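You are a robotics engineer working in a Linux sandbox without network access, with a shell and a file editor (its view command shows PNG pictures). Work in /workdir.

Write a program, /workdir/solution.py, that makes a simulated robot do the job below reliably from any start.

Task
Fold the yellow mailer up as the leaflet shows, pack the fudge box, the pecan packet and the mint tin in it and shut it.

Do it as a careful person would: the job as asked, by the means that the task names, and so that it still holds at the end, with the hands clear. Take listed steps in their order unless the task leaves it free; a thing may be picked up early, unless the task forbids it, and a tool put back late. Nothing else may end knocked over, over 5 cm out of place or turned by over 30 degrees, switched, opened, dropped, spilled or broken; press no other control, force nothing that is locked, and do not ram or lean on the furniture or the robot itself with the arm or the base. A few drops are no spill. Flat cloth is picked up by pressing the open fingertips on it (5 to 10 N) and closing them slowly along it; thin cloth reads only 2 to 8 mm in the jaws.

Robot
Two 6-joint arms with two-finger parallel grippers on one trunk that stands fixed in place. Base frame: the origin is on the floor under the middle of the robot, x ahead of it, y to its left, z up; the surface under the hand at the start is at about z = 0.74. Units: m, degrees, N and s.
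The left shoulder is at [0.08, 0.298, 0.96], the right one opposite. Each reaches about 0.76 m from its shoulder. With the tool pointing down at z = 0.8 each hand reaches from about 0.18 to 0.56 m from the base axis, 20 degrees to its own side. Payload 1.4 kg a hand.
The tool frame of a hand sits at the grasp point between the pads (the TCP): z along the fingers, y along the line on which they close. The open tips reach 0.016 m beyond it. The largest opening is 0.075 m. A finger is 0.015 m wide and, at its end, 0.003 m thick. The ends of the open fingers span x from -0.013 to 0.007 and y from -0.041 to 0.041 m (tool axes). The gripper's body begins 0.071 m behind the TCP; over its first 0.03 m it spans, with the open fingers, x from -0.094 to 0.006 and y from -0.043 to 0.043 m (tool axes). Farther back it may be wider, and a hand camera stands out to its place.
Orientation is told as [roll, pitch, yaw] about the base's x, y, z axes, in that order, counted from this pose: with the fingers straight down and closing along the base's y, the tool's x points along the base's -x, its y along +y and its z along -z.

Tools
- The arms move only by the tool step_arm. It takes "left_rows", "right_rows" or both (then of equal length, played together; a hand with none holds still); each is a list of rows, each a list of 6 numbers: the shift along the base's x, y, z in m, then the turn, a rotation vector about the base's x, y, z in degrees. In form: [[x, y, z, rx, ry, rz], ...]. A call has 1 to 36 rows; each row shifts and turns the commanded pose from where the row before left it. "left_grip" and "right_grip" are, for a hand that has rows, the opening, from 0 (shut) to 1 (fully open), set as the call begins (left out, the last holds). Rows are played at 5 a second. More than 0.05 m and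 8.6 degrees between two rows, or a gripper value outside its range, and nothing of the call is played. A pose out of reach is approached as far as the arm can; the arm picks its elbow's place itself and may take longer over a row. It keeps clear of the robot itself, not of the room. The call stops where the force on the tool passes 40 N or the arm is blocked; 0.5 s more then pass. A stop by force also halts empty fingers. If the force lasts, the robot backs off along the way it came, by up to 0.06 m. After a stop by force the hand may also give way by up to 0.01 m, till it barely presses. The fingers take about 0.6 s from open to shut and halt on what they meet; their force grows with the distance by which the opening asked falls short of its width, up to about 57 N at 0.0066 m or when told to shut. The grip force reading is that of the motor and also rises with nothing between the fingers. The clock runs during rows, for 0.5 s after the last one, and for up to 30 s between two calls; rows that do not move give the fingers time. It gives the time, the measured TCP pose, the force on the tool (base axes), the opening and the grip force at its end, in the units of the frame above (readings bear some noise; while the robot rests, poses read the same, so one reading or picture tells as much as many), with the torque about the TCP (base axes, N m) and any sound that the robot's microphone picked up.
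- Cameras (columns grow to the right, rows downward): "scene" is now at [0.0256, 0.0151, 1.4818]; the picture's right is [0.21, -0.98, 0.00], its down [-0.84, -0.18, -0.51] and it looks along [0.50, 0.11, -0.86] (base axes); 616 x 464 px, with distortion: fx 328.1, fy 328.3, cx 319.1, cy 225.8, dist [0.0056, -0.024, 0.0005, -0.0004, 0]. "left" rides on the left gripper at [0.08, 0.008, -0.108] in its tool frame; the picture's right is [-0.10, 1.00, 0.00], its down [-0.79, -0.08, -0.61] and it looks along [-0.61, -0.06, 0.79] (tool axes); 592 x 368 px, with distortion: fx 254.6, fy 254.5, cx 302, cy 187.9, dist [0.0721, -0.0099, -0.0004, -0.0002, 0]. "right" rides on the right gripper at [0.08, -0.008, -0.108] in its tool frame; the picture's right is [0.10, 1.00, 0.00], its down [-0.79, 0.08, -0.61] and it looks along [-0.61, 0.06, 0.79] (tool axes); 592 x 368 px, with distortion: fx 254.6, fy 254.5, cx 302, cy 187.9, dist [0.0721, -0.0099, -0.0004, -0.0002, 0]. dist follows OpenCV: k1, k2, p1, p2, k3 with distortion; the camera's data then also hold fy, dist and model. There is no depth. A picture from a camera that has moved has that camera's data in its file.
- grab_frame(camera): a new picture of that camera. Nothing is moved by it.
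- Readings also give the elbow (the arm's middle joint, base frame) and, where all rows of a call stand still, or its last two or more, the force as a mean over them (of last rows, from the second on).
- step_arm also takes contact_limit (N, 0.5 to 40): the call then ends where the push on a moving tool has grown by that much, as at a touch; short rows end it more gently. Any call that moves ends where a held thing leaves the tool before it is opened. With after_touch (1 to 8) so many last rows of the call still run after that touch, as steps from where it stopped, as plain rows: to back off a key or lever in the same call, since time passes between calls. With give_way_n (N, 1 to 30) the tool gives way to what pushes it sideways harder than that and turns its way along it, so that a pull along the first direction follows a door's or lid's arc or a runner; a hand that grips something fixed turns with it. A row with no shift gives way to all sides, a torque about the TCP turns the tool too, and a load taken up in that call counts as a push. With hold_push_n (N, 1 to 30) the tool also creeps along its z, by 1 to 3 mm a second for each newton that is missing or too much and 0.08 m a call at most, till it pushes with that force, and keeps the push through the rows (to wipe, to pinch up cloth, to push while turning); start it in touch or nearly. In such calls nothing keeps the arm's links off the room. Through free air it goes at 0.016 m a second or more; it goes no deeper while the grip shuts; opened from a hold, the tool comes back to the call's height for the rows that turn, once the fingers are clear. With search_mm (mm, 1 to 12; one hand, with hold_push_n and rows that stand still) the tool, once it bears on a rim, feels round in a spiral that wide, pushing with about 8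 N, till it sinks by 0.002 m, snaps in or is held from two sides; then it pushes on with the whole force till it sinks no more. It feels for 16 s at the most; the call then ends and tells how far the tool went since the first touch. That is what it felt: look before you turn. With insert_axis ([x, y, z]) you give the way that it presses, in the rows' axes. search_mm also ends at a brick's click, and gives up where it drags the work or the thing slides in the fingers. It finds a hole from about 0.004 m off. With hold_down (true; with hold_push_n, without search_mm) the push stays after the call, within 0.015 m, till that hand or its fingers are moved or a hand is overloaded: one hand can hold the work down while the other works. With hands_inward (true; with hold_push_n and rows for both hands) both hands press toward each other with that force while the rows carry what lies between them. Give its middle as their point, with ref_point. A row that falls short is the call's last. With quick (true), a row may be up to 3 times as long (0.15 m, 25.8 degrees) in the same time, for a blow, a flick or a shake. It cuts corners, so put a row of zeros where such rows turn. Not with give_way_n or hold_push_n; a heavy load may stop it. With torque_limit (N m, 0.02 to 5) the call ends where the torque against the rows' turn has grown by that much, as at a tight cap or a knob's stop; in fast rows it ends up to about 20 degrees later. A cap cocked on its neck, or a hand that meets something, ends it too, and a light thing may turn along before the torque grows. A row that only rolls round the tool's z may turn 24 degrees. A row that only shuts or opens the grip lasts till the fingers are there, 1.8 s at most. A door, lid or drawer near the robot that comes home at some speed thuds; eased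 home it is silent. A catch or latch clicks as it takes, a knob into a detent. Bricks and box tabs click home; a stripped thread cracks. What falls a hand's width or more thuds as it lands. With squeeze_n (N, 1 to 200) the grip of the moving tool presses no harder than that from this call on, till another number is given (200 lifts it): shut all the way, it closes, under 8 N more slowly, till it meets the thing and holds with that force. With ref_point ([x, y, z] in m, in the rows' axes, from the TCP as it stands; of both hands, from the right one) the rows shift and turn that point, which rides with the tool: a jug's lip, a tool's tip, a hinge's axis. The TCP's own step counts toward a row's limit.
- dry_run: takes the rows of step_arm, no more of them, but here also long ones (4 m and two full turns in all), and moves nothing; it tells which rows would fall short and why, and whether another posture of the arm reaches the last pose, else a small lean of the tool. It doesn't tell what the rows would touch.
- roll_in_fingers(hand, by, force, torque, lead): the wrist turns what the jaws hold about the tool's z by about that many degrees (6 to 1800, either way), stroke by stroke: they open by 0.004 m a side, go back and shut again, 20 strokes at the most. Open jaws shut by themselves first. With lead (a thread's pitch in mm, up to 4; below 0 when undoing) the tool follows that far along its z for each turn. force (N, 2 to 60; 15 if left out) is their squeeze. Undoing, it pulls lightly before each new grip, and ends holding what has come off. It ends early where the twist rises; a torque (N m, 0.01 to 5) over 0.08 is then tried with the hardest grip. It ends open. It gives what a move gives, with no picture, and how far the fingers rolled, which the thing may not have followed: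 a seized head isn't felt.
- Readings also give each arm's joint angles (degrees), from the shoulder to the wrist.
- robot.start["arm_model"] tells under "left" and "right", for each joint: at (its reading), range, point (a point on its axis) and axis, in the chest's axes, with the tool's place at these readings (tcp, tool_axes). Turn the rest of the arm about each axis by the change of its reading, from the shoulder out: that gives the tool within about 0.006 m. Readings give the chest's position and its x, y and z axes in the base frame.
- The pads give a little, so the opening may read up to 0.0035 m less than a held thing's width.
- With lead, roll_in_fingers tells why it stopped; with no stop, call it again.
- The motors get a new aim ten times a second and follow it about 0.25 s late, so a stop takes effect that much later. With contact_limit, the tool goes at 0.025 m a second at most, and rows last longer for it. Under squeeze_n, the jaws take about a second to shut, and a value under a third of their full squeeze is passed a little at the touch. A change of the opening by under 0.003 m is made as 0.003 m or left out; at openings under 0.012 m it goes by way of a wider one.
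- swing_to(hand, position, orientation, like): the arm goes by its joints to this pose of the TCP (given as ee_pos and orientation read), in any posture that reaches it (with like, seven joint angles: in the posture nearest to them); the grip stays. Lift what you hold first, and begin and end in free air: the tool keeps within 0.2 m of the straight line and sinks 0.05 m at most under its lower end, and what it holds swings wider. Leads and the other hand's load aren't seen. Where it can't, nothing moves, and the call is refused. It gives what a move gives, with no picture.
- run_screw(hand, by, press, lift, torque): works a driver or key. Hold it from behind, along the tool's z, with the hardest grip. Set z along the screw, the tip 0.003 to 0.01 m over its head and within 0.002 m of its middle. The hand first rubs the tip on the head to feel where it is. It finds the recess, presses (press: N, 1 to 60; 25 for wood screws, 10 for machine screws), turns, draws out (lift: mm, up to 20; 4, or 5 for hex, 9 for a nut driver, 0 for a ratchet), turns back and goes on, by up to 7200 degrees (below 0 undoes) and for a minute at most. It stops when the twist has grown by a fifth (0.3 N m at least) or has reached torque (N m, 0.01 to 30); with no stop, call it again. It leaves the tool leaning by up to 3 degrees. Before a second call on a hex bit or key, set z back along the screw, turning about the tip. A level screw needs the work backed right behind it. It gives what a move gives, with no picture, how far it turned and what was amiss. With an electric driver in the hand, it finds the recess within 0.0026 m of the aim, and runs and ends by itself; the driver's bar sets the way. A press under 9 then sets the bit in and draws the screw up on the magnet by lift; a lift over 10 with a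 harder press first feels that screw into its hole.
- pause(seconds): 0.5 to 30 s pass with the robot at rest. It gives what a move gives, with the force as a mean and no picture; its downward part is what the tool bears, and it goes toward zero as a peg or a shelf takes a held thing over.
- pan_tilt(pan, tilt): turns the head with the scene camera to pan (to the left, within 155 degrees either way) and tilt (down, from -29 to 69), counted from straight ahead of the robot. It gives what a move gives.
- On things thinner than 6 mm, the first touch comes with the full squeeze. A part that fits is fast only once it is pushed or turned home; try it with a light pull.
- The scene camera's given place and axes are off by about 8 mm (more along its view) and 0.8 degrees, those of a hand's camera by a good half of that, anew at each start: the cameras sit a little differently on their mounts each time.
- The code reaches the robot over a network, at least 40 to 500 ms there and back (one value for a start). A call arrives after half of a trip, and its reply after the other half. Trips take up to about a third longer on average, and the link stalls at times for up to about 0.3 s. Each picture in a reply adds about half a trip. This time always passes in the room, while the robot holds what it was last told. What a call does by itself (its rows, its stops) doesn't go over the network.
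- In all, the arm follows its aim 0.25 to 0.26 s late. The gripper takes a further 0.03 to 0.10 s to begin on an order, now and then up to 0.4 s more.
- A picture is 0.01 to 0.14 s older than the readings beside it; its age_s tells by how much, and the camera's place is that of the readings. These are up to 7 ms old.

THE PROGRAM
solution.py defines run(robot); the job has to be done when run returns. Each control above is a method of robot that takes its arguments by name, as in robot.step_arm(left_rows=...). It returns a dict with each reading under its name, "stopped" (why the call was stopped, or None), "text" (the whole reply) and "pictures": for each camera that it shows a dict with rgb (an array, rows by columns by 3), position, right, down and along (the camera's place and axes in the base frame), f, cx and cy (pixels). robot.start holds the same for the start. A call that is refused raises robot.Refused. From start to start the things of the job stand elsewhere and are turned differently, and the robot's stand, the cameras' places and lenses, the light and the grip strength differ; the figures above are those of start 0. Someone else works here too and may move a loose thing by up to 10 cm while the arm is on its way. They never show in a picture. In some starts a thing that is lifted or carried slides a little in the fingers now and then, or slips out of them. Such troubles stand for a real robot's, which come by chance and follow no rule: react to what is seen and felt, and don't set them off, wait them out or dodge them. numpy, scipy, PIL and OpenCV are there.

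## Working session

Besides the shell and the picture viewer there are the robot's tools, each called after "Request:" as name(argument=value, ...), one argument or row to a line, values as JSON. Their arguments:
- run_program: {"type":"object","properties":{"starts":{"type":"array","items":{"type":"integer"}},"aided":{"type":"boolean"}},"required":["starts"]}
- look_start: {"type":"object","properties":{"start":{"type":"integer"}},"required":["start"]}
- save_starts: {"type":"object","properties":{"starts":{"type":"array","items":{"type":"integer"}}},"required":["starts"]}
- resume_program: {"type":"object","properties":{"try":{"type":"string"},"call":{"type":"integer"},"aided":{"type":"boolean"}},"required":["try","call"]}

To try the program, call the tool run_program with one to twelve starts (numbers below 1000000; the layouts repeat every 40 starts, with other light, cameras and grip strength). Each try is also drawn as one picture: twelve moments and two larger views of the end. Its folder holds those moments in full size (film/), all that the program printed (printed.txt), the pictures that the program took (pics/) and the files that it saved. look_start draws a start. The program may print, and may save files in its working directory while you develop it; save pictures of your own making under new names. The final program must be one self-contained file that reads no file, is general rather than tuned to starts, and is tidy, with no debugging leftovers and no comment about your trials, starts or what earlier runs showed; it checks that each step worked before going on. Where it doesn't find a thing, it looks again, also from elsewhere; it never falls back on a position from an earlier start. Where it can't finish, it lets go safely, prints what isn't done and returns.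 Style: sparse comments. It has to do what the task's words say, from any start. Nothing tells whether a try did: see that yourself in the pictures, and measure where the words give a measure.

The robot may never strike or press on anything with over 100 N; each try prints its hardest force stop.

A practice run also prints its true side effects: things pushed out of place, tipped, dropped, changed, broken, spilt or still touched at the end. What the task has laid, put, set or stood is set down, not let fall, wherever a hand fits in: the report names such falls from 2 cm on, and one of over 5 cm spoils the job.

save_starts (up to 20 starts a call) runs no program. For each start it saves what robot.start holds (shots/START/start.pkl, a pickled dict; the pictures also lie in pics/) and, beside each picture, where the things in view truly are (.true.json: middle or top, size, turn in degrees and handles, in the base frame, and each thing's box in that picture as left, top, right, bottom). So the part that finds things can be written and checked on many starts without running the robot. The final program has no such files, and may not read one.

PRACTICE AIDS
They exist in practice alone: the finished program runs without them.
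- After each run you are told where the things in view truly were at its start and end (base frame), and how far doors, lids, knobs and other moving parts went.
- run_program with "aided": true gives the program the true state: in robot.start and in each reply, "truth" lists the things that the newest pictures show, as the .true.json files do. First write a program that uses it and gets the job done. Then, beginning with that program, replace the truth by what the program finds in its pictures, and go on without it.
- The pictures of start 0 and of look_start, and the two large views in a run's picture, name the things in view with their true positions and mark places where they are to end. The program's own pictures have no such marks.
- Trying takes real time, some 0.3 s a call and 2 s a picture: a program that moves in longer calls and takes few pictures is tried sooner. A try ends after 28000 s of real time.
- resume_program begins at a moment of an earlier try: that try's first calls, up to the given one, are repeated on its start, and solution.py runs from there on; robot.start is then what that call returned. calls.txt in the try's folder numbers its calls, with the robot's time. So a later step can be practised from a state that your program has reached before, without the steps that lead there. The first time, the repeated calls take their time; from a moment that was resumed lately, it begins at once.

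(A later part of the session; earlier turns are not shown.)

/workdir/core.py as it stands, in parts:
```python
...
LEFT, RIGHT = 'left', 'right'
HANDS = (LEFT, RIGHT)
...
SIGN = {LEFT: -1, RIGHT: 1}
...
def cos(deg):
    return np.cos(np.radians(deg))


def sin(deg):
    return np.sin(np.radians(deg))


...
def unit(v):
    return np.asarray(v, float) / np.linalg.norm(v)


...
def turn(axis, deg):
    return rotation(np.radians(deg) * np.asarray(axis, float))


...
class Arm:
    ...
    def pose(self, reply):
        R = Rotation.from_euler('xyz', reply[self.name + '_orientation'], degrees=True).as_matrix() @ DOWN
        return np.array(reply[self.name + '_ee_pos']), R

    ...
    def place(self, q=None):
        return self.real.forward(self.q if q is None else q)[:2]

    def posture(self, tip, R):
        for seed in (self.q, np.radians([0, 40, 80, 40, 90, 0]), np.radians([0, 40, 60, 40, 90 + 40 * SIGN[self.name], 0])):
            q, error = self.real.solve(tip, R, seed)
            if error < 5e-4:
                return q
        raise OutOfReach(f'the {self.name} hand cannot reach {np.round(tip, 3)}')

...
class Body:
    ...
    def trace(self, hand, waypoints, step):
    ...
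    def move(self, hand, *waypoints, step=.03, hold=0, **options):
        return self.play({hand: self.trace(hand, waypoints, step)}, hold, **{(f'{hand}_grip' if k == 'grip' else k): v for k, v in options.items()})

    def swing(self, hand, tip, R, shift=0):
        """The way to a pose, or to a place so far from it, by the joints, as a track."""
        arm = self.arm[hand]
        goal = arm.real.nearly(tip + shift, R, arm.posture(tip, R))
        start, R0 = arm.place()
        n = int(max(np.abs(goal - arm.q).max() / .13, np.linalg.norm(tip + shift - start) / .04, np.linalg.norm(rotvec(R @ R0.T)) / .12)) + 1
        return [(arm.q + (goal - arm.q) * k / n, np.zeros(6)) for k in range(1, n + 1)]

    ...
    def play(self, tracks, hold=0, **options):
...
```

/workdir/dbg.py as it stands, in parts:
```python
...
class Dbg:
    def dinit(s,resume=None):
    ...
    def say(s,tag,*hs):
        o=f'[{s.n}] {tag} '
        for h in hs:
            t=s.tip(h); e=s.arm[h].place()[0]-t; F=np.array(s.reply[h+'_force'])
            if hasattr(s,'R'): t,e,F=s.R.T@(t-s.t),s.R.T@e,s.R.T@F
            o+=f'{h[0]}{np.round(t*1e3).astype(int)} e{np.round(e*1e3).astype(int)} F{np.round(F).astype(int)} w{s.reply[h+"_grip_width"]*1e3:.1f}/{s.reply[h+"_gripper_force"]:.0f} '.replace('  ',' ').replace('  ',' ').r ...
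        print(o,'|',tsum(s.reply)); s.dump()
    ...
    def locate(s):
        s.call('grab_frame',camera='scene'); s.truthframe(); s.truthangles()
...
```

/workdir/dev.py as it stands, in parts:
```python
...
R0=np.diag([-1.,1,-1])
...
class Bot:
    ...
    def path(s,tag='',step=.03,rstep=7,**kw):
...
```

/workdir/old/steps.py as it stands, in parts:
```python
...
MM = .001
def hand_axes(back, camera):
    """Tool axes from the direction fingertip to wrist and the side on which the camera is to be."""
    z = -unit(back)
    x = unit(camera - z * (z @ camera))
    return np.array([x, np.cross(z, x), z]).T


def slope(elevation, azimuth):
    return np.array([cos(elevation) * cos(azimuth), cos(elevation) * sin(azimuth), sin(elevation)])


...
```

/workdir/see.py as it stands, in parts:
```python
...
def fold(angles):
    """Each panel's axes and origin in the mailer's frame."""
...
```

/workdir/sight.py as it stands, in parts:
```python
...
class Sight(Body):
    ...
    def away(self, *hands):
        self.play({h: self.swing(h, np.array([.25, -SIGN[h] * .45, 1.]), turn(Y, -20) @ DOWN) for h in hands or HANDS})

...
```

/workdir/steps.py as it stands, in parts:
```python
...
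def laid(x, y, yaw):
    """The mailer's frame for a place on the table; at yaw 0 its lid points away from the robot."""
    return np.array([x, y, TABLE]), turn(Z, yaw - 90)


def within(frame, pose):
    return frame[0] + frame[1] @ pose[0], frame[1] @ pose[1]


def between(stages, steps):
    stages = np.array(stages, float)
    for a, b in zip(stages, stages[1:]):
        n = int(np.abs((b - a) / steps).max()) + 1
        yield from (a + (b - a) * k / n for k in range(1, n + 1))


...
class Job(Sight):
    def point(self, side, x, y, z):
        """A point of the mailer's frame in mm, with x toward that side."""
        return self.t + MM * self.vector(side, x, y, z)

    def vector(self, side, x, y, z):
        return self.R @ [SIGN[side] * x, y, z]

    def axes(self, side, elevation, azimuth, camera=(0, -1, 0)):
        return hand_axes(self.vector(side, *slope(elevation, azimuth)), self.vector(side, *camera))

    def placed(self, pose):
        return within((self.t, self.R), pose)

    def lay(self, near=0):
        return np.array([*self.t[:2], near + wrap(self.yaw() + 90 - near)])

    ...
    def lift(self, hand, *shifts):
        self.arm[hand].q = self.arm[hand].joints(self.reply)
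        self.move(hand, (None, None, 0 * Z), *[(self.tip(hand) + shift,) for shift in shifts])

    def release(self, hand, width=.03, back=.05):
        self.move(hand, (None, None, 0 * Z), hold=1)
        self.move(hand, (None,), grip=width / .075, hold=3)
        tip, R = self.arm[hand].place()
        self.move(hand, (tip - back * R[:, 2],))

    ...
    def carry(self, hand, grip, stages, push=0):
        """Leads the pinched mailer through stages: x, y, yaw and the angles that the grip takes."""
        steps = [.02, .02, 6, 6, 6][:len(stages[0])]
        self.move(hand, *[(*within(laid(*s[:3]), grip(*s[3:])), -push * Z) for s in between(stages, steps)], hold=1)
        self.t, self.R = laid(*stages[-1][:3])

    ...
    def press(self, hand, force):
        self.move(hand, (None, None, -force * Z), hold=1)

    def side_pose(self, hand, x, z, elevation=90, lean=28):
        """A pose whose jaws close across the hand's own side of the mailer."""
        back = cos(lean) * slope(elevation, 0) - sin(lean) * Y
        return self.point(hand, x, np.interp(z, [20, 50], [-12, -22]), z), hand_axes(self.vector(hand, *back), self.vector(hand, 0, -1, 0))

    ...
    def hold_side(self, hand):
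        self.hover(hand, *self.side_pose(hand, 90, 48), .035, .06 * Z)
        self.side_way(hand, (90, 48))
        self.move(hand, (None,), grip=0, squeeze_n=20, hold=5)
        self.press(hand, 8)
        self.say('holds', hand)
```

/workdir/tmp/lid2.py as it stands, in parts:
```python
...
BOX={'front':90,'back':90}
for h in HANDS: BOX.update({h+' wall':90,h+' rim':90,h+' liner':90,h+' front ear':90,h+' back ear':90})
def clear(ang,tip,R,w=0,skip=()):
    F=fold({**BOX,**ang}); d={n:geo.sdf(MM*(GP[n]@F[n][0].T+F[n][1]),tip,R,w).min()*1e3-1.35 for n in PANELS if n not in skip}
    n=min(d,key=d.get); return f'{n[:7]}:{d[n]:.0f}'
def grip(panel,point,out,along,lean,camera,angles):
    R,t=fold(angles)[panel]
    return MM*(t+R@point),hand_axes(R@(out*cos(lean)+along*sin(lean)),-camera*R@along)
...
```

```bash
cd /workdir; cat > solution.py <<'E'
import sys; sys.path.insert(0,'/workdir')
from dbg import *
from steps import *
def wing_grip(hand,bent,lid,lean=54):
    s=SIGN[hand]; R,t=fold({'back':89,'lid':lid,hand+' wing':bent})[hand+' wing']
    return MM*(t+R@[120*s,186,0]),hand_axes(R@(s*X*cos(lean)+Y*sin(lean)),-R@Y)
def lid_spot(panel,x,v,lid,flap=0):
    R,t=fold({'back':89,'lid':lid,'flap':flap})[panel]
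    return MM*(t+R@[x,PANELS[panel][1][1]+v,-2.5]),R[:,2]
class B(Dbg,Job):
    def both(s,ways,hold=0,**o):
        s.play({h:s.trace(h,w,.03) for h,w in ways.items()},hold,**o)
    def wings(s):
        G={h:s.placed(wing_grip(h,0,0)) for h in HANDS}
        s.play({h:s.swing(h,*G[h],-.06*G[h][1][:,2]) for h in HANDS},left_grip=.5,right_grip=.5)
        s.play({h:s.trace(h,[G[h]],.012) for h in HANDS},1); s.say('at',*HANDS)
        s.both({h:[(None,)] for h in HANDS},4,left_grip=0,right_grip=0,squeeze_n=200); s.say('pinched',*HANDS)
        here=s.lay()
        for stages in ([(*here,0,0),(.43,0,0,97,0)],[(.43,0,0,97,0),(.43,0,0,97,20)],[(.43,0,0,97,20),(.43,0,0,97,41)]):
            S=list(between(stages,(.01,.01,5,5,3)))
            s.both({h:[(*within(laid(*a[:3]),wing_grip(h,*a[3:])),-1.5*Z) for a in S] for h in HANDS},1)
            s.t,s.R=laid(*stages[-1][:3]); s.say('folded',*HANDS)
        s.both({h:[(None,None,0*Z)] for h in HANDS},3,left_grip=.25,right_grip=.25); s.say('open',*HANDS)
        s.play({h:s.trace(h,[(s.arm[h].place()[0]-.05*s.arm[h].place()[1][:,2]+.005*Z,),(s.point(h,170,-100,150),)],.02) for h in HANDS})
        s.away(); s.locate(); s.say('wings')
    def tuck(s):
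        L0=s.angles['lid'] if not s.fake else 42
        def holder(lid,f):
            p,n=lid_spot('lid',-25,40,lid); return (*s.placed((p,hand_axes(slope(60,180),-X))),s.R@(f*n))
        def pusher(lid,flap,f=1):
            p,n=lid_spot('flap',18,38,lid,flap)
            hinge=unit(MM*np.array([18,55,66])-p); hinge=hinge/max(hinge@n,.75)
            return (*s.placed((p,hand_axes(slope(np.interp(flap,[0,118],[66,41]),-72),X))),s.R@(f*(.6*n+.4*hinge)*flap*.042))
        a,b=holder(L0,0),pusher(L0,0); n=s.R@lid_spot('lid',0,0,L0)[1]
        s.play({LEFT:s.swing(LEFT,*a[:2],-.03*n+.04*Z),RIGHT:s.swing(RIGHT,*b[:2],-.03*n+.04*Z)},left_grip=0,right_grip=0)
        s.both({LEFT:[(a[0]-.015*n,a[1]),(a[0]-.006*n,),a,holder(L0,1.5)],RIGHT:[(b[0]-.015*n,b[1]),(b[0]-.006*n,),(None,),b]},1); s.say('on',*HANDS)
        for st in (((L0,0),(L0+2,60)),((L0+2,60),(L0+3,90)),((L0+3,90),(L0+4,118)),((L0+4,118),(66,114))):
            S=list(between(st,(3,6)))
            s.both({LEFT:[holder(l,3) for l,f in S],RIGHT:[pusher(l,f) for l,f in S]},1); s.say('push',*HANDS)
        s.move(LEFT,holder(70,6),hold=1); s.say('l',LEFT)
        p,R,_=pusher(66,100); s.move(RIGHT,(p,None,0*Z),(p+s.vector(RIGHT,0,-.04,.03),),(p+s.vector(RIGHT,.1,-.05,.1),),step=.015); s.say('out',RIGHT)
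        s.move(LEFT,holder(80,9),holder(90,12),step=.005,hold=1); s.say('shut',LEFT)
        s.lift(LEFT,.06*Z); s.away(); s.locate(); s.say('end')
def run(robot):
    b=B(robot); b.dinit(('067',309))
    b.wings(); b.tuck()
E
python3 fake.py | tail -1
```

```text
ok t 48.2
```

Request:
resume_program(
  try="067_start0",
  call=309,
  aided=true,
)

```text
start 0: the program crashed; ended at 640 s after 4 calls; force stops 0; side effects: care box right dust is still touched; care box left dust is still touched; picture: runs/068_start0/film.png
truly, at the start (base frame, m): yellow mailer middle [0.4, 0.108, 0.741], turned -89.0 degrees; fudge box middle [0.301, 0.407, 0.749], turned -158.0 degrees; yellow mailer inside top [0.404, 0.108, 0.743], turned -89.0 degrees; pecan packet middle [0.553, 0.327, 0.748], turned -106.0 degrees; mint tin middle [0.438, -0.321, 0.748], turned 178.0 degrees; yellow mailer right front ear middle [0.317, -0.007, 0.741], turned to -0.0 degrees (shut 90.0, open 0.0); yellow mailer left front ear middle [0.313, 0.22, 0.741], turned to -0.0 degrees (shut 90.0, open 0.0); yellow mailer right outer wall middle [0.402, -0.018, 0.741], turned to -0.0 degrees (shut 90.0, open 0.0); yellow mailer front wall middle [0.314, 0.106, 0.741], turned to 0.0 degrees (shut 90.0, open 0.0); yellow mailer right wall top middle [0.403, -0.054, 0.741], turned to 0.0 degrees (shut 90.0, open 0.0); yellow mailer left wall top middle [0.398, 0.27, 0.741], turned to 0.0 degrees (shut 90.0, open 0.0); yellow mailer right inner wall middle [0.403, -0.089, 0.741], turned to 0.0 degrees (shut 90.0, open 0.0); yellow mailer left inner wall middle [0.397, 0.305, 0.741], turned to 0.0 degrees (shut 90.0, open 0.0); yellow mailer left outer wall middle [0.398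, 0.234, 0.741], turned to -0.0 degrees (shut 90.0, open 0.0); yellow mailer left back ear middle [0.483, 0.223, 0.741], turned to 0.0 degrees (shut 90.0, open 0.0); yellow mailer right back ear middle [0.487, -0.004, 0.741], turned to 0.0 degrees (shut 90.0, open 0.0)
truly, at the end (base frame, m): yellow mailer middle [0.414, -0.007, 0.745], turned -90.0 degrees; fudge box middle [0.412, -0.006, 0.756], turned -180.0 degrees; yellow mailer inside top [0.418, -0.007, 0.746], turned -90.0 degrees; pecan packet middle [0.42, -0.014, 0.773], turned -179.0 degrees; mint tin middle [0.416, -0.011, 0.79], turned -177.0 degrees; yellow mailer left lid wing middle [0.45, 0.076, 0.86], turned to 87.7 degrees (shut 90.0, open 0.0); yellow mailer right lid wing middle [0.451, -0.089, 0.86], turned to 89.9 degrees (shut 90.0, open 0.0); yellow mailer left wall top middle [0.418, 0.083, 0.81], turned to 87.9 degrees (shut 90.0, open 0.0); yellow mailer right wall top middle [0.419, -0.097, 0.81], turned to 87.3 degrees (shut 90.0, open 0.0); yellow mailer lid middle [0.475, -0.007, 0.859], turned to 2.4 degrees (shut 90.0, open 0.0); yellow mailer left inner wall middle [0.416, 0.079, 0.778], turned to 91.5 degrees (shut 90.0, open 0.0); yellow mailer left outer wall middle [0.416, 0.086, 0.778], turned to 89.6 degrees (shut 90.0, open 0.0); yellow mailer right inner wall middle [0.417, -0.094, 0.778], turned to 92.1 degrees (shut 90.0, open 0.0); yellow mailer right outer wall middle [0.417, -0.101, 0.778], turned to 89.6 degrees (shut 90.0, open 0.0); yellow mailer right back ear middle [0.447, -0.097, 0.774], turned to 89.5 degrees (shut 90.0, open 0.0); yellow mailer tuck flap middle [0.478, -0.007, 0.94], turned to -0.1 degrees (shut 90.0, open 0.0)
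truly, parts that move: yellow mailer right front ear turns from 90 (shut) to 0 (open) degrees: -0 at the start, -0 to -0 on the way, -0 at the end; yellow mailer left front ear turns from 90 (shut) to 0 (open) degrees: -0 at the start, -0 to -0 on the way, -0 at the end; yellow mailer right outer wall turns from 90 (shut) to 0 (open) degrees: -0 at the start, -0 to 89.6 on the way, 89.6 at the end; yellow mailer front wall turns from 90 (shut) to 0 (open) degrees: 0 at the start, 0 to 89.3 on the way, 89.3 at the end; yellow mailer right wall top turns from 90 (shut) to 0 (open) degrees: 0 at the start, 0 to 87.3 on the way, 87.3 at the end; yellow mailer left wall top turns from 90 (shut) to 0 (open) degrees: 0 at the start, 0 to 87.9 on the way, 87.9 at the end; yellow mailer right inner wall turns from 90 (shut) to 0 (open) degrees: 0 at the start, 0 to 92.1 on the way, 92.1 at the end; yellow mailer left inner wall turns from 90 (shut) to 0 (open) degrees: 0 at the start, 0 to 91.5 on the way, 91.5 at the end
[311] at l[-120 51 133] e[0 5 0] F[0 0 0] w37.1/0 r[120 55 132] e[0 1 1] F[-1 0 1] w37.8/0  | M[0.399, 0.001, 0.741] y-90 t0 B=89 rbe=90 lo=89.6 lt=87.9 li=91.5 ro=89.6 rt=87.3 ri=92.1 L=-1 
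[312] pinched l[-120 52 132] e[0 4 1] F[-1 0 3] w2.0/57 r[120 55 132] e[0 2 1] F[1 0 6] w2.0/57  | M[0.399, 0.0, 0.742] y-88 t0 B=89 rbe=90 lo=89.6 lt=87.9 li=91.5 ro=89.6 rt=87.3 ri=92.1 lw=-2 rw=2 
  <313> stops so far: 1 stopped in row 21 (left hand): the arm was blocked (arm near the other arm); the commanded pose is now the measured one
Traceback (most recent call last):
  File "solution.py", line 46, in run
    b.wings(); b.tuck()
    ~~~~~~~^^
  File "solution.py", line 21, in wings
    s.both({h:[(*within(laid(*a[:3]),wing_grip(h,*a[3:])),-1.5*Z) for a in S] for h in HANDS},1)
    ~~~~~~^^^^^^^^^^^^^^^^^^^^^^^^^^^^^^^^^^^^^^^^^^^^^^^^^^^^^^^^^^^^^^^^^^^^^^^^^^^^^^^^^^^^^^
  File "solution.py", line 12, in both
    s.play({h:s.trace(h,w,.03) for h,w in ways.items()},hold,**o)
    ~~~~~~^^^^^^^^^^^^^^^^^^^^^^^^^^^^^^^^^^^^^^^^^^^^^^^^^^^^^^^
  File "/workdir/core.py", line 250, in play
    raise Trouble(self.reply['stopped'] or 'a move fell short')
core.Trouble: stopped in row 21 (left hand): the arm was blocked (arm near the other arm); the commanded pose is now the measured one
```

```bash
cd /workdir; python3 - <<'E'
s=open('solution.py').read()
a=s.index("        here=s.lay()"); b=s.index("        s.both({h:[(None,None,0*Z)]")
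s=s[:a]+'''        def pose(h,bent,lid):
            tip,R=wing_grip(h,bent,lid); inward=fold({'back':89,'lid':lid,h+' wing':bent})[h+' wing'][0][:,2]
            if h==LEFT and bent>55:
                splay=(bent-55)*.62
                R=turn(unit(np.cross(inward,-R[:,2])),splay)@R
                tip=tip+.0085*unit(R[:,1]*(R[:,1]@inward))
            return (*s.placed((tip,R)),s.R@inward*bent*.035-1.5*Z)
        for k,stages in enumerate(([(0,0,0),(54,54,0)],[(56,56,0),(103,95,0)],[(103,95,0),(103,95,20)],[(103,95,20),(103,95,40)])):
            S=list(between(stages,(5,5,3)))
            s.both({h:[pose(h,a[i],a[2]) for a in S] for i,h in enumerate(HANDS)},1,**({'left_grip':.02/.075} if k==1 else {}))
            s.say('folded',*HANDS)
'''+s[b:]
s=s.replace("left_grip=.25,right_grip=.25","left_grip=.4,right_grip=.25")
open('solution.py','w').write(s)
E
python3 fake.py | grep folded
```

```text
[313] folded l[-99 12 130] e[-5 14 4] F[-1 0 -1] w0.0/5 r[99 12 130] e[5 14 4] F[0 0 0] w0.0/5  | M[0.399, 0.001, 0.741] y-90 t0 F=89 lfe=90 lt=87.9 
[314] folded l[-51 16 146] e[-14 3 -9] F[-1 0 -1] w20.0/5 r[57 18 131] e[21 0 3] F[0 0 0] w0.0/5  | M[0.399, 0.001, 0.741] y-90 t0 F=89 lfe=90 lt=87.9 
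[315] folded l[-55 -12 115] e[-11 8 5] F[-1 0 -1] w20.0/5 r[60 -6 123] e[19 3 -6] F[0 0 0] w0.0/5  | M[0.399, 0.001, 0.741] y-90 t0 F=89 lfe=90 lt=87.9 
[316] folded l[-51 -24 97] e[-15 5 0] F[-1 0 -1] w20.0/5 r[65 -23 87] e[14 7 8] F[0 0 0] w0.0/5  | M[0.399, 0.001, 0.741] y-90 t0 F=89 lfe=90 lt=87.9 Traceback (most recent call last):
  File "/workdir/fake.py", line 28, in <module>
    os.chdir('/workdir/tmp'); f=Fake(int(sys.argv[1]) if len(sys.argv)>1 else 0); runpy.run_path('/workdir/solution.py')['run'](f); print('ok t',f.t)
                                                                                  ~~~~~~~~~~~~~~~~~~~~~~~~~~~~~~~~~~~~~~~~~~~~~^^^
  File "/workdir/solution.py", line 52, in run
    b.wings(); b.tuck()
    ~~~~~~~^^
  File "/workdir/solution.py", line 30, in wings
    s.play({h:s.trace(h,[(s.arm[h].place()[0]-.05*s.arm[h].place()[1][:,2]+.005*Z,),(s.point(h,170,-100,150),)],.02) for h in HANDS})
              ~~~~~~~^^^^^^^^^^^^^^^^^^^^^^^^^^^^^^^^^^^^^^^^^^^^^^^^^^^^^^^^^^^^^^^^^^^^^^^^^^^^^^^^^^^^^^^^^^^^^^^
  File "/workdir/core.py", line 192, in trace
    q = arm.real.nearly(tip + u * (goal[0] - tip), rotation(u * swing) @ R, q)
  File "/workdir/core.py", line 105, in nearly
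    raise OutOfReach(f'a hand cannot reach {np.round(tip, 3)}')
core.OutOfReach: a hand cannot reach [0.324 0.136 0.872]
```

```bash
cd /workdir; python3 - <<'E'
s=open('solution.py').read()
s=s.replace("""        s.play({h:s.trace(h,[(s.arm[h].place()[0]-.05*s.arm[h].place()[1][:,2]+.005*Z,),(s.point(h,170,-100,150),)],.02) for h in HANDS})
""","""        ways={}
        for h in HANDS:
            tip,R=s.arm[h].place(); tip=tip-.035*R[:,2]
            ways[h]=[(tip,),(tip+s.vector(h,.05,.005,.01),),(s.point(h,190,-50,150),s.axes(h,45,-60))]
        s.play({h:s.trace(h,w,.02) for h,w in ways.items()}); s.say('out',*HANDS)
""")
s=s.replace("""    b.wings(); b.tuck()""","""    b.hold_side(LEFT); b.press(LEFT,0)
    g=b.side_pose(LEFT,90,48); g=b.R.T@(g[0]-b.t),b.R.T@g[1]
    b.carry(LEFT,lambda:g,[b.lay(),(.43,0,0)]); b.release(LEFT,.03,.06); b.away(); b.locate(); b.say('moved')
    b.wings(); b.tuck()""")
open('solution.py','w').write(s)
E
python3 fake.py | tail -1
```

```text
ok t 64.3
```

Request:
resume_program(
  try="067_start0",
  call=309,
  aided=true,
)

```text
start 0: the program crashed; ended at 677 s after 23 calls; force stops 0; side effects: none; picture: runs/069_start0/film.png
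truly, at the start (base frame, m): yellow mailer middle [0.4, 0.108, 0.741], turned -89.0 degrees; fudge box middle [0.301, 0.407, 0.749], turned -158.0 degrees; yellow mailer inside top [0.404, 0.108, 0.743], turned -89.0 degrees; pecan packet middle [0.553, 0.327, 0.748], turned -106.0 degrees; mint tin middle [0.438, -0.321, 0.748], turned 178.0 degrees; yellow mailer right front ear middle [0.317, -0.007, 0.741], turned to -0.0 degrees (shut 90.0, open 0.0); yellow mailer left front ear middle [0.313, 0.22, 0.741], turned to -0.0 degrees (shut 90.0, open 0.0); yellow mailer right outer wall middle [0.402, -0.018, 0.741], turned to -0.0 degrees (shut 90.0, open 0.0); yellow mailer front wall middle [0.314, 0.106, 0.741], turned to 0.0 degrees (shut 90.0, open 0.0); yellow mailer right wall top middle [0.403, -0.054, 0.741], turned to 0.0 degrees (shut 90.0, open 0.0); yellow mailer left wall top middle [0.398, 0.27, 0.741], turned to 0.0 degrees (shut 90.0, open 0.0); yellow mailer right inner wall middle [0.403, -0.089, 0.741], turned to 0.0 degrees (shut 90.0, open 0.0); yellow mailer left inner wall middle [0.397, 0.305, 0.741], turned to 0.0 degrees (shut 90.0, open 0.0); yellow mailer left outer wall middle [0.398, 0.234, 0.741], turned to -0.0 degrees (shut 90.0, open 0.0); yellow mailer left back ear middle [0.483, 0.223, 0.741], turned to 0.0 degrees (shut 90.0, open 0.0); yellow mailer right back ear middle [0.487, -0.004, 0.741], turned to 0.0 degrees (shut 90.0, open 0.0)
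truly, at the end (base frame, m): yellow mailer middle [0.421, -0.003, 0.741], turned -87.0 degrees; fudge box middle [0.418, -0.003, 0.752], turned -176.0 degrees; pecan packet middle [0.425, -0.01, 0.769], turned -176.0 degrees; mint tin middle [0.419, -0.007, 0.786], turned -173.0 degrees; yellow mailer lid middle [0.46, -0.001, 0.857], turned to 13.8 degrees (shut 90.0, open 0.0); yellow mailer tuck flap middle [0.439, -0.002, 0.936], turned to -0.1 degrees (shut 90.0, open 0.0); yellow mailer left lid wing middle [0.436, 0.092, 0.852], turned to 60.6 degrees (shut 90.0, open 0.0); yellow mailer back wall middle [0.474, 0.0, 0.774], turned to 91.2 degrees (shut 90.0, open 0.0); yellow mailer left wall top middle [0.417, 0.088, 0.807], turned to 86.7 degrees (shut 90.0, open 0.0); yellow mailer right lid wing middle [0.445, -0.097, 0.852], turned to 55.4 degrees (shut 90.0, open 0.0); yellow mailer left inner wall middle [0.417, 0.084, 0.775], turned to 92.7 degrees (shut 90.0, open 0.0); yellow mailer left outer wall middle [0.417, 0.091, 0.774], turned to 89.6 degrees (shut 90.0, open 0.0); yellow mailer right wall top middle [0.425, -0.093, 0.807], turned to 87.3 degrees (shut 90.0, open 0.0); yellow mailer left front ear middle [0.387, 0.086, 0.773], turned to 89.5 degrees (shut 90.0, open 0.0); yellow mailer right back ear middle [0.455, -0.091, 0.772], turned to 89.5 degrees (shut 90.0, open 0.0); yellow mailer front wall middle [0.367, -0.005, 0.774], turned to 89.4 degrees (shut 90.0, open 0.0)
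truly, parts that move: yellow mailer right front ear turns from 90 (shut) to 0 (open) degrees: -0 at the start, -0 to -0 on the way, -0 at the end; yellow mailer left front ear turns from 90 (shut) to 0 (open) degrees: -0 at the start, -0 to 89.5 on the way, 89.5 at the end; yellow mailer right outer wall turns from 90 (shut) to 0 (open) degrees: -0 at the start, -0 to 89.6 on the way, 89.6 at the end; yellow mailer front wall turns from 90 (shut) to 0 (open) degrees: 0 at the start, 0 to 89.4 on the way, 89.4 at the end; yellow mailer right wall top turns from 90 (shut) to 0 (open) degrees: 0 at the start, 0 to 87.3 on the way, 87.3 at the end; yellow mailer left wall top turns from 90 (shut) to 0 (open) degrees: 0 at the start, 0 to 87.9 on the way, 86.7 at the end; yellow mailer right inner wall turns from 90 (shut) to 0 (open) degrees: 0 at the start, 0 to 92.1 on the way, 92.1 at the end; yellow mailer left inner wall turns from 90 (shut) to 0 (open) degrees: 0 at the start, 0 to 92.7 on the way, 92.7 at the end
-91 t0 B=89 rbe=90 lo=89.6 lt=86.7 li=92.6 ro=89.6 rt=87.3 ri=92.1 L=-1 
[323] pinched l[-121 52 132] e[1 5 1] F[-2 0 2] w2.0/57 r[119 55 133] e[1 2 1] F[1 -2 5] w2.0/57  | M[0.421, -0.01, 0.742] y-89 t0 B=89 rbe=90 lo=89.6 lt=86.7 li=92.7 ro=89.6 rt=87.3 ri=92.1 lw=-1 rw=2 
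[324] folded l[-105 20 133] e[0 5 1] F[-1 2 2] w2.0/57 r[104 23 132] e[0 3 2] F[0 3 2] w2.0/57  | M[0.422, -0.01, 0.741] y-90 t0 B=90 rbe=90 lo=89.6 lt=86.7 li=92.7 ro=89.6 rt=87.3 ri=92.1 L=-2 lw=52 rw=55 
[325] folded l[-62 12 132] e[-3 7 5] F[-2 2 0] w20.3/0 r[76 19 133] e[2 0 1] F[3 -2 1] w2.0/57  | M[0.423, -0.008, 0.742] y-88 t0 B=90 rbe=90 lo=89.6 lt=86.7 li=92.7 ro=89.6 rt=87.3 ri=92.1 L=-2 lw=106 rw=97 
[326] folded l[-61 -16 111] e[-5 12 9] F[-2 0 1] w20.3/0 r[75 -3 117] e[4 1 0] F[2 2 0] w2.0/57  | M[0.42, -0.007, 0.742] y-87 t0 B=91 rbe=90 lo=89.6 lt=86.7 li=92.7 ro=89.6 rt=87.3 ri=92.1 L=16 lw=108 rw=98 
[327] folded l[-60 -31 84] e[-6 13 13] F[-1 0 1] w20.3/0 r[71 -17 94] e[7 0 0] F[2 0 3] w2.0/57  | M[0.421, -0.003, 0.742] y-87 t0 F=89 B=92 rbe=90 lo=89.6 lt=86.7 li=92.7 ro=89.6 rt=87.3 ri=92.1 L=37 lw=110 rw=98 
[328] open l[-67 -26 89] e[1 7 8] F[0 0 1] w30.0/0 r[77 -19 91] e[1 3 4] F[0 0 0] w19.1/0  | M[0.421, -0.003, 0.741] y-87 t0 F=89 B=91 rbe=90 lo=89.6 lt=86.7 li=92.7 ro=89.6 rt=87.3 ri=92.1 L=14 lw=61 rw=55 
[329] out l[-191 -50 149] e[1 0 1] F[0 -2 0] w30.0/0 r[196 -43 150] e[-6 -7 0] F[0 -1 0] w19.1/0  | M[0.421, -0.003, 0.741] y-87 t0 F=89 B=91 rbe=90 lo=89.6 lt=86.7 li=92.7 ro=89.6 rt=87.3 ri=92.1 L=14 lw=61 rw=55 
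[331] wings  | M[0.421, -0.003, 0.741] y-87 t0 lw=61 
  <332> right hand out of reach, approached as far as the arm can: row 19 (row 19: the arm would meet the other arm; short by 0.026 m and 3.0 degrees)
Traceback (most recent call last):
  File "solution.py", line 59, in run
    b.wings(); b.tuck()
               ~~~~~~^^
  File "solution.py", line 45, in tuck
    s.play({LEFT:s.swing(LEFT,*a[:2],-.03*n+.04*Z),RIGHT:s.swing(RIGHT,*b[:2],-.03*n+.04*Z)},left_grip=0,right_grip=0)
    ~~~~~~^^^^^^^^^^^^^^^^^^^^^^^^^^^^^^^^^^^^^^^^^^^^^^^^^^^^^^^^^^^^^^^^^^^^^^^^^^^^^^^^^^^^^^^^^^^^^^^^^^^^^^^^^^^^
  File "/workdir/core.py", line 250, in play
    raise Trouble(self.reply['stopped'] or 'a move fell short')
core.Trouble: a move fell short
```

```bash
cd /workdir; cat > solution.py <<'E'
import sys; sys.path.insert(0,'/workdir')
from dbg import *
from steps import *
def wing_grip(hand,bent,lid,lean=54):
    s=SIGN[hand]; R,t=fold({'back':89,'lid':lid,hand+' wing':bent})[hand+' wing']
    return MM*(t+R@[120*s,186,0]),hand_axes(R@(s*X*cos(lean)+Y*sin(lean)),-R@Y)
def lid_spot(panel,x,v,lid,flap=0):
    R,t=fold({'back':89,'lid':lid,'flap':flap})[panel]
    return MM*(t+R@[x,PANELS[panel][1][1]+v,-2.5]),R[:,2]
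class B(Dbg,Job):
    def both(s,ways,hold=0,**o):
        s.play({h:s.trace(h,w,.03) for h,w in ways.items()},hold,**o)
    def wings(s):
        G={h:s.placed(wing_grip(h,0,0)) for h in HANDS}
        s.play({h:s.swing(h,*G[h],-.06*G[h][1][:,2]) for h in HANDS},left_grip=.5,right_grip=.5)
        s.play({h:s.trace(h,[G[h]],.012) for h in HANDS},1); s.say('at',*HANDS)
        s.both({h:[(None,)] for h in HANDS},4,left_grip=0,right_grip=0,squeeze_n=200); s.say('pinched',*HANDS)
        def pose(h,bent,lid):
            tip,R=wing_grip(h,bent,lid); inward=fold({'back':89,'lid':lid,h+' wing':bent})[h+' wing'][0][:,2]
            if h==LEFT and bent>55:
                splay=(bent-55)*.68
                R=turn(unit(np.cross(inward,-R[:,2])),splay)@R
                tip=tip+.0085*unit(R[:,1]*(R[:,1]@inward))
            return (*s.placed((tip,R)),s.R@inward*bent*.03-1.5*Z)
        for k,stages in enumerate(([(0,0,0),(54,54,0)],[(56,56,0),(97,93,0)],[(97,93,0),(97,93,42)])):
            S=list(between(stages,(5,5,3)))
            s.both({h:[pose(h,a[i],a[2]) for a in S] for i,h in enumerate(HANDS)},1,**({'left_grip':.02/.075} if k==1 else {}))
            s.say('folded',*HANDS)
        s.move(RIGHT,(None,None,-1.5*Z),hold=0)
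        s.leave(LEFT,.03); s.say('left out',*HANDS)
        def on(lid,f):
            p,n=lid_spot('lid',-20,75,lid); return (*s.placed((p,hand_axes(slope(55,180),-X))),s.R@(f*n))
        p,R,_=on(40,0); n=s.R@lid_spot('lid',0,0,40)[1]
        s.move(LEFT,(s.point(LEFT,170,30,170),R),(p-.025*n,),grip=0)
        s.move(LEFT,on(40,0),on(43,1),step=.008,hold=1); s.say('on',*HANDS)
        s.leave(RIGHT,.018); s.say('right out',*HANDS)
        s.move(LEFT,*[on(l,l/25) for l in range(48,89,5)],on(88,5),hold=2); s.say('down',LEFT)
        s.move(LEFT,*[on(l,0) for l in range(83,30,-7)],(s.point(LEFT,150,40,180),)); s.say('up',LEFT)
        s.away(); s.locate(); s.say('wings')
    def leave(s,h,width):
        s.move(h,(None,None,0*Z),grip=width/.075,hold=3); s.say('open',h)
        tip,R=s.arm[h].place(); tip=tip-.035*R[:,2]
        s.move(h,(tip,),(tip+s.vector(h,.06,.005,.01),),(s.point(h,200,-50,150),s.axes(h,45,-50)),step=.02)
def run(robot):
    b=B(robot); b.dinit(('069',320))
    b.say('moved')
    b.wings()
E
grep -n moved runs/069_start0/printed.txt | cut -c1-80; python3 fake.py | tail -1
```

```text
2:[320] moved  | M[0.422, -0.009, 0.741] y-91 t0 
ok t 42.8
```

Request:
resume_program(
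  try="069_start0",
  call=320,
  aided=true,
)

```text
start 0: the program ran to its end; ended at 694 s after 17 calls; force stops 0; side effects: none; picture: runs/070_start0/film.png
truly, at the start (base frame, m): yellow mailer middle [0.4, 0.108, 0.741], turned -89.0 degrees; fudge box middle [0.301, 0.407, 0.749], turned -158.0 degrees; yellow mailer inside top [0.404, 0.108, 0.743], turned -89.0 degrees; pecan packet middle [0.553, 0.327, 0.748], turned -106.0 degrees; mint tin middle [0.438, -0.321, 0.748], turned 178.0 degrees; yellow mailer right front ear middle [0.317, -0.007, 0.741], turned to -0.0 degrees (shut 90.0, open 0.0); yellow mailer left front ear middle [0.313, 0.22, 0.741], turned to -0.0 degrees (shut 90.0, open 0.0); yellow mailer right outer wall middle [0.402, -0.018, 0.741], turned to -0.0 degrees (shut 90.0, open 0.0); yellow mailer front wall middle [0.314, 0.106, 0.741], turned to 0.0 degrees (shut 90.0, open 0.0); yellow mailer right wall top middle [0.403, -0.054, 0.741], turned to 0.0 degrees (shut 90.0, open 0.0); yellow mailer left wall top middle [0.398, 0.27, 0.741], turned to 0.0 degrees (shut 90.0, open 0.0); yellow mailer right inner wall middle [0.403, -0.089, 0.741], turned to 0.0 degrees (shut 90.0, open 0.0); yellow mailer left inner wall middle [0.397, 0.305, 0.741], turned to 0.0 degrees (shut 90.0, open 0.0); yellow mailer left outer wall middle [0.398, 0.234, 0.741], turned to -0.0 degrees (shut 90.0, open 0.0); yellow mailer left back ear middle [0.483, 0.223, 0.741], turned to 0.0 degrees (shut 90.0, open 0.0); yellow mailer right back ear middle [0.487, -0.004, 0.741], turned to 0.0 degrees (shut 90.0, open 0.0)
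truly, at the end (base frame, m): yellow mailer middle [0.419, -0.008, 0.741], turned -89.0 degrees; fudge box middle [0.417, -0.008, 0.752], turned -177.0 degrees; yellow mailer inside top [0.423, -0.008, 0.743], turned -89.0 degrees; pecan packet middle [0.424, -0.016, 0.769], turned -177.0 degrees; mint tin middle [0.42, -0.013, 0.786], turned -173.0 degrees
truly, parts that move: yellow mailer right front ear turns from 90 (shut) to 0 (open) degrees: -0 at the start, -0 to -0 on the way, -0 at the end; yellow mailer left front ear turns from 90 (shut) to 0 (open) degrees: -0 at the start, -0 to -0 on the way, -0 at the end; yellow mailer right outer wall turns from 90 (shut) to 0 (open) degrees: -0 at the start, -0 to 89.6 on the way, 89.6 at the end; yellow mailer front wall turns from 90 (shut) to 0 (open) degrees: 0 at the start, 0 to 89.5 on the way, 89.5 at the end; yellow mailer right wall top turns from 90 (shut) to 0 (open) degrees: 0 at the start, 0 to 87.3 on the way, 87.3 at the end; yellow mailer left wall top turns from 90 (shut) to 0 (open) degrees: 0 at the start, 0 to 87.9 on the way, 86.6 at the end; yellow mailer right inner wall turns from 90 (shut) to 0 (open) degrees: 0 at the start, 0 to 92.1 on the way, 92.1 at the end; yellow mailer left inner wall turns from 90 (shut) to 0 (open) degrees: 0 at the start, 0 to 92.7 on the way, 92.7 at the end
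[320] moved  | M[0.422, -0.009, 0.741] y-91 t0 
[322] at l[-121 51 133] e[1 6 0] F[0 -1 0] w37.1/0 r[120 56 133] e[0 0 1] F[-1 0 1] w37.8/0  | M[0.422, -0.009, 0.741] y-91 t0 B=89 rbe=90 lo=89.6 lt=86.7 li=92.6 ro=89.6 rt=87.3 ri=92.1 L=-1 
[323] pinched l[-121 51 132] e[1 5 1] F[-1 -1 2] w2.0/57 r[120 54 132] e[0 2 2] F[1 -1 4] w2.0/57  | M[0.421, -0.01, 0.742] y-89 t0 B=89 rbe=90 lo=89.6 lt=86.7 li=92.7 ro=89.6 rt=87.3 ri=92.1 L=-1 lw=-2 rw=2 
[324] folded l[-105 19 132] e[0 6 1] F[-1 3 2] w2.0/57 r[104 22 131] e[0 3 3] F[2 1 3] w2.0/58  | M[0.421, -0.01, 0.741] y-89 t0 B=90 rbe=90 lo=89.6 lt=86.7 li=92.7 ro=89.6 rt=87.3 ri=92.1 L=-2 lw=52 rw=55 
[325] folded l[-70 9 131] e[0 8 6] F[-1 2 0] w20.3/0 r[78 17 132] e[2 1 2] F[2 -1 0] w2.0/57  | M[0.421, -0.01, 0.742] y-88 t0 B=90 rbe=90 lo=89.6 lt=86.7 li=92.7 ro=89.6 rt=87.3 ri=92.1 L=-2 lw=94 rw=95 
[326] folded l[-68 -32 78] e[-2 12 16] F[-1 0 2] w20.3/0 r[76 -19 90] e[4 2 2] F[3 0 3] w2.0/56  | M[0.42, -0.006, 0.742] y-88 t0 F=89 B=91 rbe=90 lo=89.6 lt=86.7 li=92.7 ro=89.6 rt=87.3 ri=92.1 L=39 lw=97 rw=96 
[328] open l[-73 -27 82] e[3 6 11] F[0 0 0] w30.0/0  | M[0.422, -0.007, 0.741] y-89 t0 F=89 B=91 rbe=90 lo=89.6 lt=86.7 li=92.7 ro=89.6 rt=87.3 ri=92.1 L=39 lw=88 rw=94 
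[329] left out l[-202 -44 150] e[2 -6 0] F[1 -1 -1] w30.0/0 r[80 -20 90] e[0 2 2] F[0 1 3] w2.0/57  | M[0.422, -0.007, 0.741] y-89 t0 F=89 B=91 rbe=90 lt=86.7 ro=89.6 rt=87.3 ri=92.1 L=39 lw=88 rw=94 
[331] on l[-23 11 125] e[3 -5 -1] F[0 4 2] w0.0/41 r[80 -20 90] e[0 2 2] F[0 1 2] w2.0/57  | M[0.422, -0.008, 0.741] y-89 t0 F=90 B=91 rbe=90 lt=86.6 ro=89.6 rt=87.3 ri=92.1 L=39 lw=88 rw=93 
[332] open r[81 -20 88] e[-1 3 4] F[0 1 1] w17.9/0  | M[0.422, -0.008, 0.741] y-89 t0 F=90 B=91 rbe=90 lt=86.6 ro=89.6 rt=87.3 ri=92.1 L=39 lw=88 rw=88 
[333] right out l[-23 11 125] e[3 -4 -1] F[1 2 1] w0.0/42 r[205 -43 150] e[-5 -7 0] F[0 -1 -2] w17.9/0  | M[0.421, -0.008, 0.741] y-89 t0 F=90 B=91 lo=89.6 lt=86.6 li=92.7 rt=87.3 ri=92.1 L=39 lw=88 rw=88 
[334] down l[-22 -14 76] e[2 -5 -3] F[-1 0 8] w0.0/42  | M[0.419, -0.008, 0.741] y-89 t0 F=90 B=91 lo=89.6 lt=86.6 li=92.7 rt=87.3 ri=92.1 L=88 lw=89 rw=89 
[335] up l[-152 42 174] e[2 -2 6] F[0 -1 -1] w0.0/41  | M[0.419, -0.008, 0.741] y-89 t0 B=91 rbe=90 lo=89.6 lt=86.6 li=92.7 ro=89.6 rt=87.3 ri=92.1 L=61 lw=88 rw=88 
[337] wings  | M[0.419, -0.008, 0.741] y-89 t0
```

```bash
cd /workdir; python3 - <<'E'
s=open('solution.py').read()
s=s[:s.index("def run(robot)")]+'''    def probe(s,poses):
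        rows={}
        for h,pose in poses.items():
            arm=s.arm[h]; p,R=arm.aim(arm.posture(*pose[:2]),np.zeros(6),np.zeros(6)); p0,R0=arm.command
            rows[h+'_rows']=[[*(p-p0),*np.degrees(Rotation.from_matrix(R@R0.T).as_rotvec())]]
        return s.robot.dry_run(**rows)['text'][:130] if not s.fake else ''
    def tuck(s):
        L0=61
        def holder(lid,f,x=-10,e=50):
            p,n=lid_spot('lid',x,22,lid); return (*s.placed((p,hand_axes(slope(e,180),-X))),s.R@(f*n))
        def pusher(lid,flap,f=1):
            p,n=lid_spot('flap',8,38,lid,flap)
            hinge=unit(MM*np.array([8,55,66])-p); hinge=hinge/max(hinge@n,.75)
            return (*s.placed((p,hand_axes(slope(np.interp(flap,[0,110],[52,41]),-68),X))),s.R@(f*(.3*n+.7*hinge)*flap*.038))
        a,b=holder(L0,0),pusher(L0,0); n=s.R@lid_spot('lid',0,0,L0)[1]
        s.play({LEFT:s.swing(LEFT,*a[:2],s.vector(LEFT,.12,0,.05)),RIGHT:s.swing(RIGHT,*b[:2],-.03*n+.02*Z)},left_grip=0,right_grip=0)
        for l,f in ((61,0),(61,50),(50,112),(66,112)):
            for x in (-10,20): print(l,f,x,s.probe({LEFT:holder(l,0,x),RIGHT:pusher(l,f)}))
        s.n+=8
        s.move(RIGHT,(b[0]-.012*n,b[1]),b,*[pusher(l,f) for l,f in between(((L0,0),(L0,50)),(3,6))],step=.008,hold=1); s.say('bent',RIGHT)
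        s.move(LEFT,(a[0]-.025*n,a[1]),(a[0]-.01*n,),a,holder(L0,2),step=.02,hold=1); s.say('on',*HANDS)
        for st in (((L0,50),(55,85)),((55,85),(51,110)),((51,110),(66,110))):
            S=list(between(st,(3,6)))
            s.both({LEFT:[holder(l,3.5) for l,f in S],RIGHT:[pusher(l,f) for l,f in S]},1); s.say('push',*HANDS)
        p,R,_=pusher(66,100); s.move(RIGHT,(p,None,0*Z),(p+s.vector(RIGHT,0,-.04,.03),),(p+s.vector(RIGHT,.1,-.05,.1),),step=.015); s.say('out',RIGHT)
def run(robot):
    b=B(robot); b.dinit(('070',337))
    b.tuck()
'''
open('solution.py','w').write(s)
E
python3 fake.py | tail -1
```

```text
ok t 19.1
```

Request:
resume_program(
  try="070_start0",
  call=337,
  aided=true,
)

```text
start 0: the program ran to its end; ended at 715 s after 15 calls; force stops 0; side effects: care box lid is still touched; picture: runs/071_start0/film.png
truly, at the start (base frame, m): yellow mailer middle [0.4, 0.108, 0.741], turned -89.0 degrees; fudge box middle [0.301, 0.407, 0.749], turned -158.0 degrees; yellow mailer inside top [0.404, 0.108, 0.743], turned -89.0 degrees; pecan packet middle [0.553, 0.327, 0.748], turned -106.0 degrees; mint tin middle [0.438, -0.321, 0.748], turned 178.0 degrees; yellow mailer right front ear middle [0.317, -0.007, 0.741], turned to -0.0 degrees (shut 90.0, open 0.0); yellow mailer left front ear middle [0.313, 0.22, 0.741], turned to -0.0 degrees (shut 90.0, open 0.0); yellow mailer right outer wall middle [0.402, -0.018, 0.741], turned to -0.0 degrees (shut 90.0, open 0.0); yellow mailer front wall middle [0.314, 0.106, 0.741], turned to 0.0 degrees (shut 90.0, open 0.0); yellow mailer right wall top middle [0.403, -0.054, 0.741], turned to 0.0 degrees (shut 90.0, open 0.0); yellow mailer left wall top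 middle [0.398, 0.27, 0.741], turned to 0.0 degrees (shut 90.0, open 0.0); yellow mailer right inner wall middle [0.403, -0.089, 0.741], turned to 0.0 degrees (shut 90.0, open 0.0); yellow mailer left inner wall middle [0.397, 0.305, 0.741], turned to 0.0 degrees (shut 90.0, open 0.0); yellow mailer left outer wall middle [0.398, 0.234, 0.741], turned to -0.0 degrees (shut 90.0, open 0.0); yellow mailer left back ear middle [0.483, 0.223, 0.741], turned to 0.0 degrees (shut 90.0, open 0.0); yellow mailer right back ear middle [0.487, -0.004, 0.741], turned to 0.0 degrees (shut 90.0, open 0.0)
truly, at the end (base frame, m): yellow mailer middle [0.417, -0.008, 0.741], turned -89.0 degrees; fudge box middle [0.415, -0.008, 0.752], turned -177.0 degrees; pecan packet middle [0.422, -0.016, 0.769], turned -177.0 degrees; mint tin middle [0.418, -0.014, 0.786], turned -173.0 degrees; yellow mailer lid middle [0.418, -0.008, 0.812], turned to 83.0 degrees (shut 90.0, open 0.0); yellow mailer back wall middle [0.47, -0.007, 0.774], turned to 91.2 degrees (shut 90.0, open 0.0); yellow mailer left wall top middle [0.415, 0.083, 0.807], turned to 86.6 degrees (shut 90.0, open 0.0); yellow mailer left lid wing middle [0.414, 0.075, 0.788], turned to 88.9 degrees (shut 90.0, open 0.0); yellow mailer left inner wall middle [0.415, 0.079, 0.775], turned to 92.7 degrees (shut 90.0, open 0.0); yellow mailer left outer wall middle [0.415, 0.086, 0.774], turned to 89.6 degrees (shut 90.0, open 0.0); yellow mailer front wall middle [0.363, -0.009, 0.774], turned to 89.5 degrees (shut 90.0, open 0.0); yellow mailer tuck flap middle [0.337, -0.009, 0.82], turned to 1.0 degrees (shut 90.0, open 0.0); yellow mailer right lid wing middle [0.417, -0.09, 0.788], turned to 88.9 degrees (shut 90.0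, open 0.0); yellow mailer right wall top middle [0.419, -0.098, 0.807], turned to 87.3 degrees (shut 90.0, open 0.0); yellow mailer right inner wall middle [0.419, -0.094, 0.775], turned to 92.1 degrees (shut 90.0, open 0.0); yellow mailer right outer wall middle [0.419, -0.101, 0.774], turned to 89.6 degrees (shut 90.0, open 0.0)
truly, parts that move: yellow mailer right front ear turns from 90 (shut) to 0 (open) degrees: -0 at the start, -0 to -0 on the way, -0 at the end; yellow mailer left front ear turns from 90 (shut) to 0 (open) degrees: -0 at the start, -0 to -0 on the way, -0 at the end; yellow mailer right outer wall turns from 90 (shut) to 0 (open) degrees: -0 at the start, -0 to 89.6 on the way, 89.6 at the end; yellow mailer front wall turns from 90 (shut) to 0 (open) degrees: 0 at the start, 0 to 89.5 on the way, 89.5 at the end; yellow mailer right wall top turns from 90 (shut) to 0 (open) degrees: 0 at the start, 0 to 87.3 on the way, 87.3 at the end; yellow mailer left wall top turns from 90 (shut) to 0 (open) degrees: 0 at the start, 0 to 86.7 on the way, 86.6 at the end; yellow mailer right inner wall turns from 90 (shut) to 0 (open) degrees: 0 at the start, 0 to 92.1 on the way, 92.1 at the end; yellow mailer left inner wall turns from 90 (shut) to 0 (open) degrees: 0 at the start, 0 to 92.7 on the way, 92.7 at the end
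61 0 -10 every row is in reach
61 0 20 every row is in reach
61 50 -10 every row is in reach
61 50 20 every row is in reach
50 112 -10 every row is in reach
50 112 20 every row is in reach
66 112 -10 every row is in reach
66 112 20 every row is in reach
[347] bent r[10 -67 110] e[-2 -5 -2] F[-1 0 2] w0.0/43  | M[0.419, -0.008, 0.741] y-89 t0 F=90 B=91 lo=89.6 lt=86.6 li=92.7 ro=89.6 rt=87.3 L=70 lw=89 rw=89 T=1 
[348] on l[-13 32 84] e[3 5 -4] F[-1 1 5] w0.0/42 r[11 -67 109] e[-3 -5 -1] F[0 0 1] w0.0/42  | M[0.419, -0.008, 0.741] y-89 t0 F=90 B=91 lo=89.6 lt=86.6 li=92.7 ro=89.6 rt=87.3 L=72 lw=89 rw=89 T=1 
[349] push l[-13 31 83] e[3 8 -2] F[-1 0 2] w0.0/42 r[13 -49 101] e[-5 -7 0] F[0 0 1] w0.0/42  | M[0.419, -0.008, 0.741] y-89 t0 F=90 B=91 lo=89.6 lt=86.6 li=92.7 ro=89.6 rt=87.3 L=74 lw=89 rw=89 T=1 
[350] push l[-13 31 82] e[3 9 0] F[0 1 4] w0.0/42 r[13 -34 101] e[-5 -7 -2] F[0 -1 0] w0.0/43  | M[0.419, -0.008, 0.741] y-89 t0 F=90 B=91 lo=89.6 lt=86.6 li=92.7 ro=89.6 rt=87.3 L=74 lw=89 rw=89 T=1 
[351] push l[-13 31 81] e[3 6 -3] F[0 2 5] w0.0/42 r[10 -32 86] e[-2 -14 -13] F[1 0 1] w0.0/42  | M[0.419, -0.008, 0.741] y-89 t0 F=90 B=91 lo=89.6 lt=86.6 li=92.7 ro=89.6 rt=87.3 L=79 lw=89 rw=89 T=1 
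[352] out r[106 -101 179] e[2 -1 -4] F[-1 0 0] w0.0/42  | M[0.417, -0.008, 0.741] y-89 t0 F=90 B=91 lo=89.6 lt=86.6 li=92.7 ro=89.6 rt=87.3 L=83 lw=89 rw=89 T=1
```

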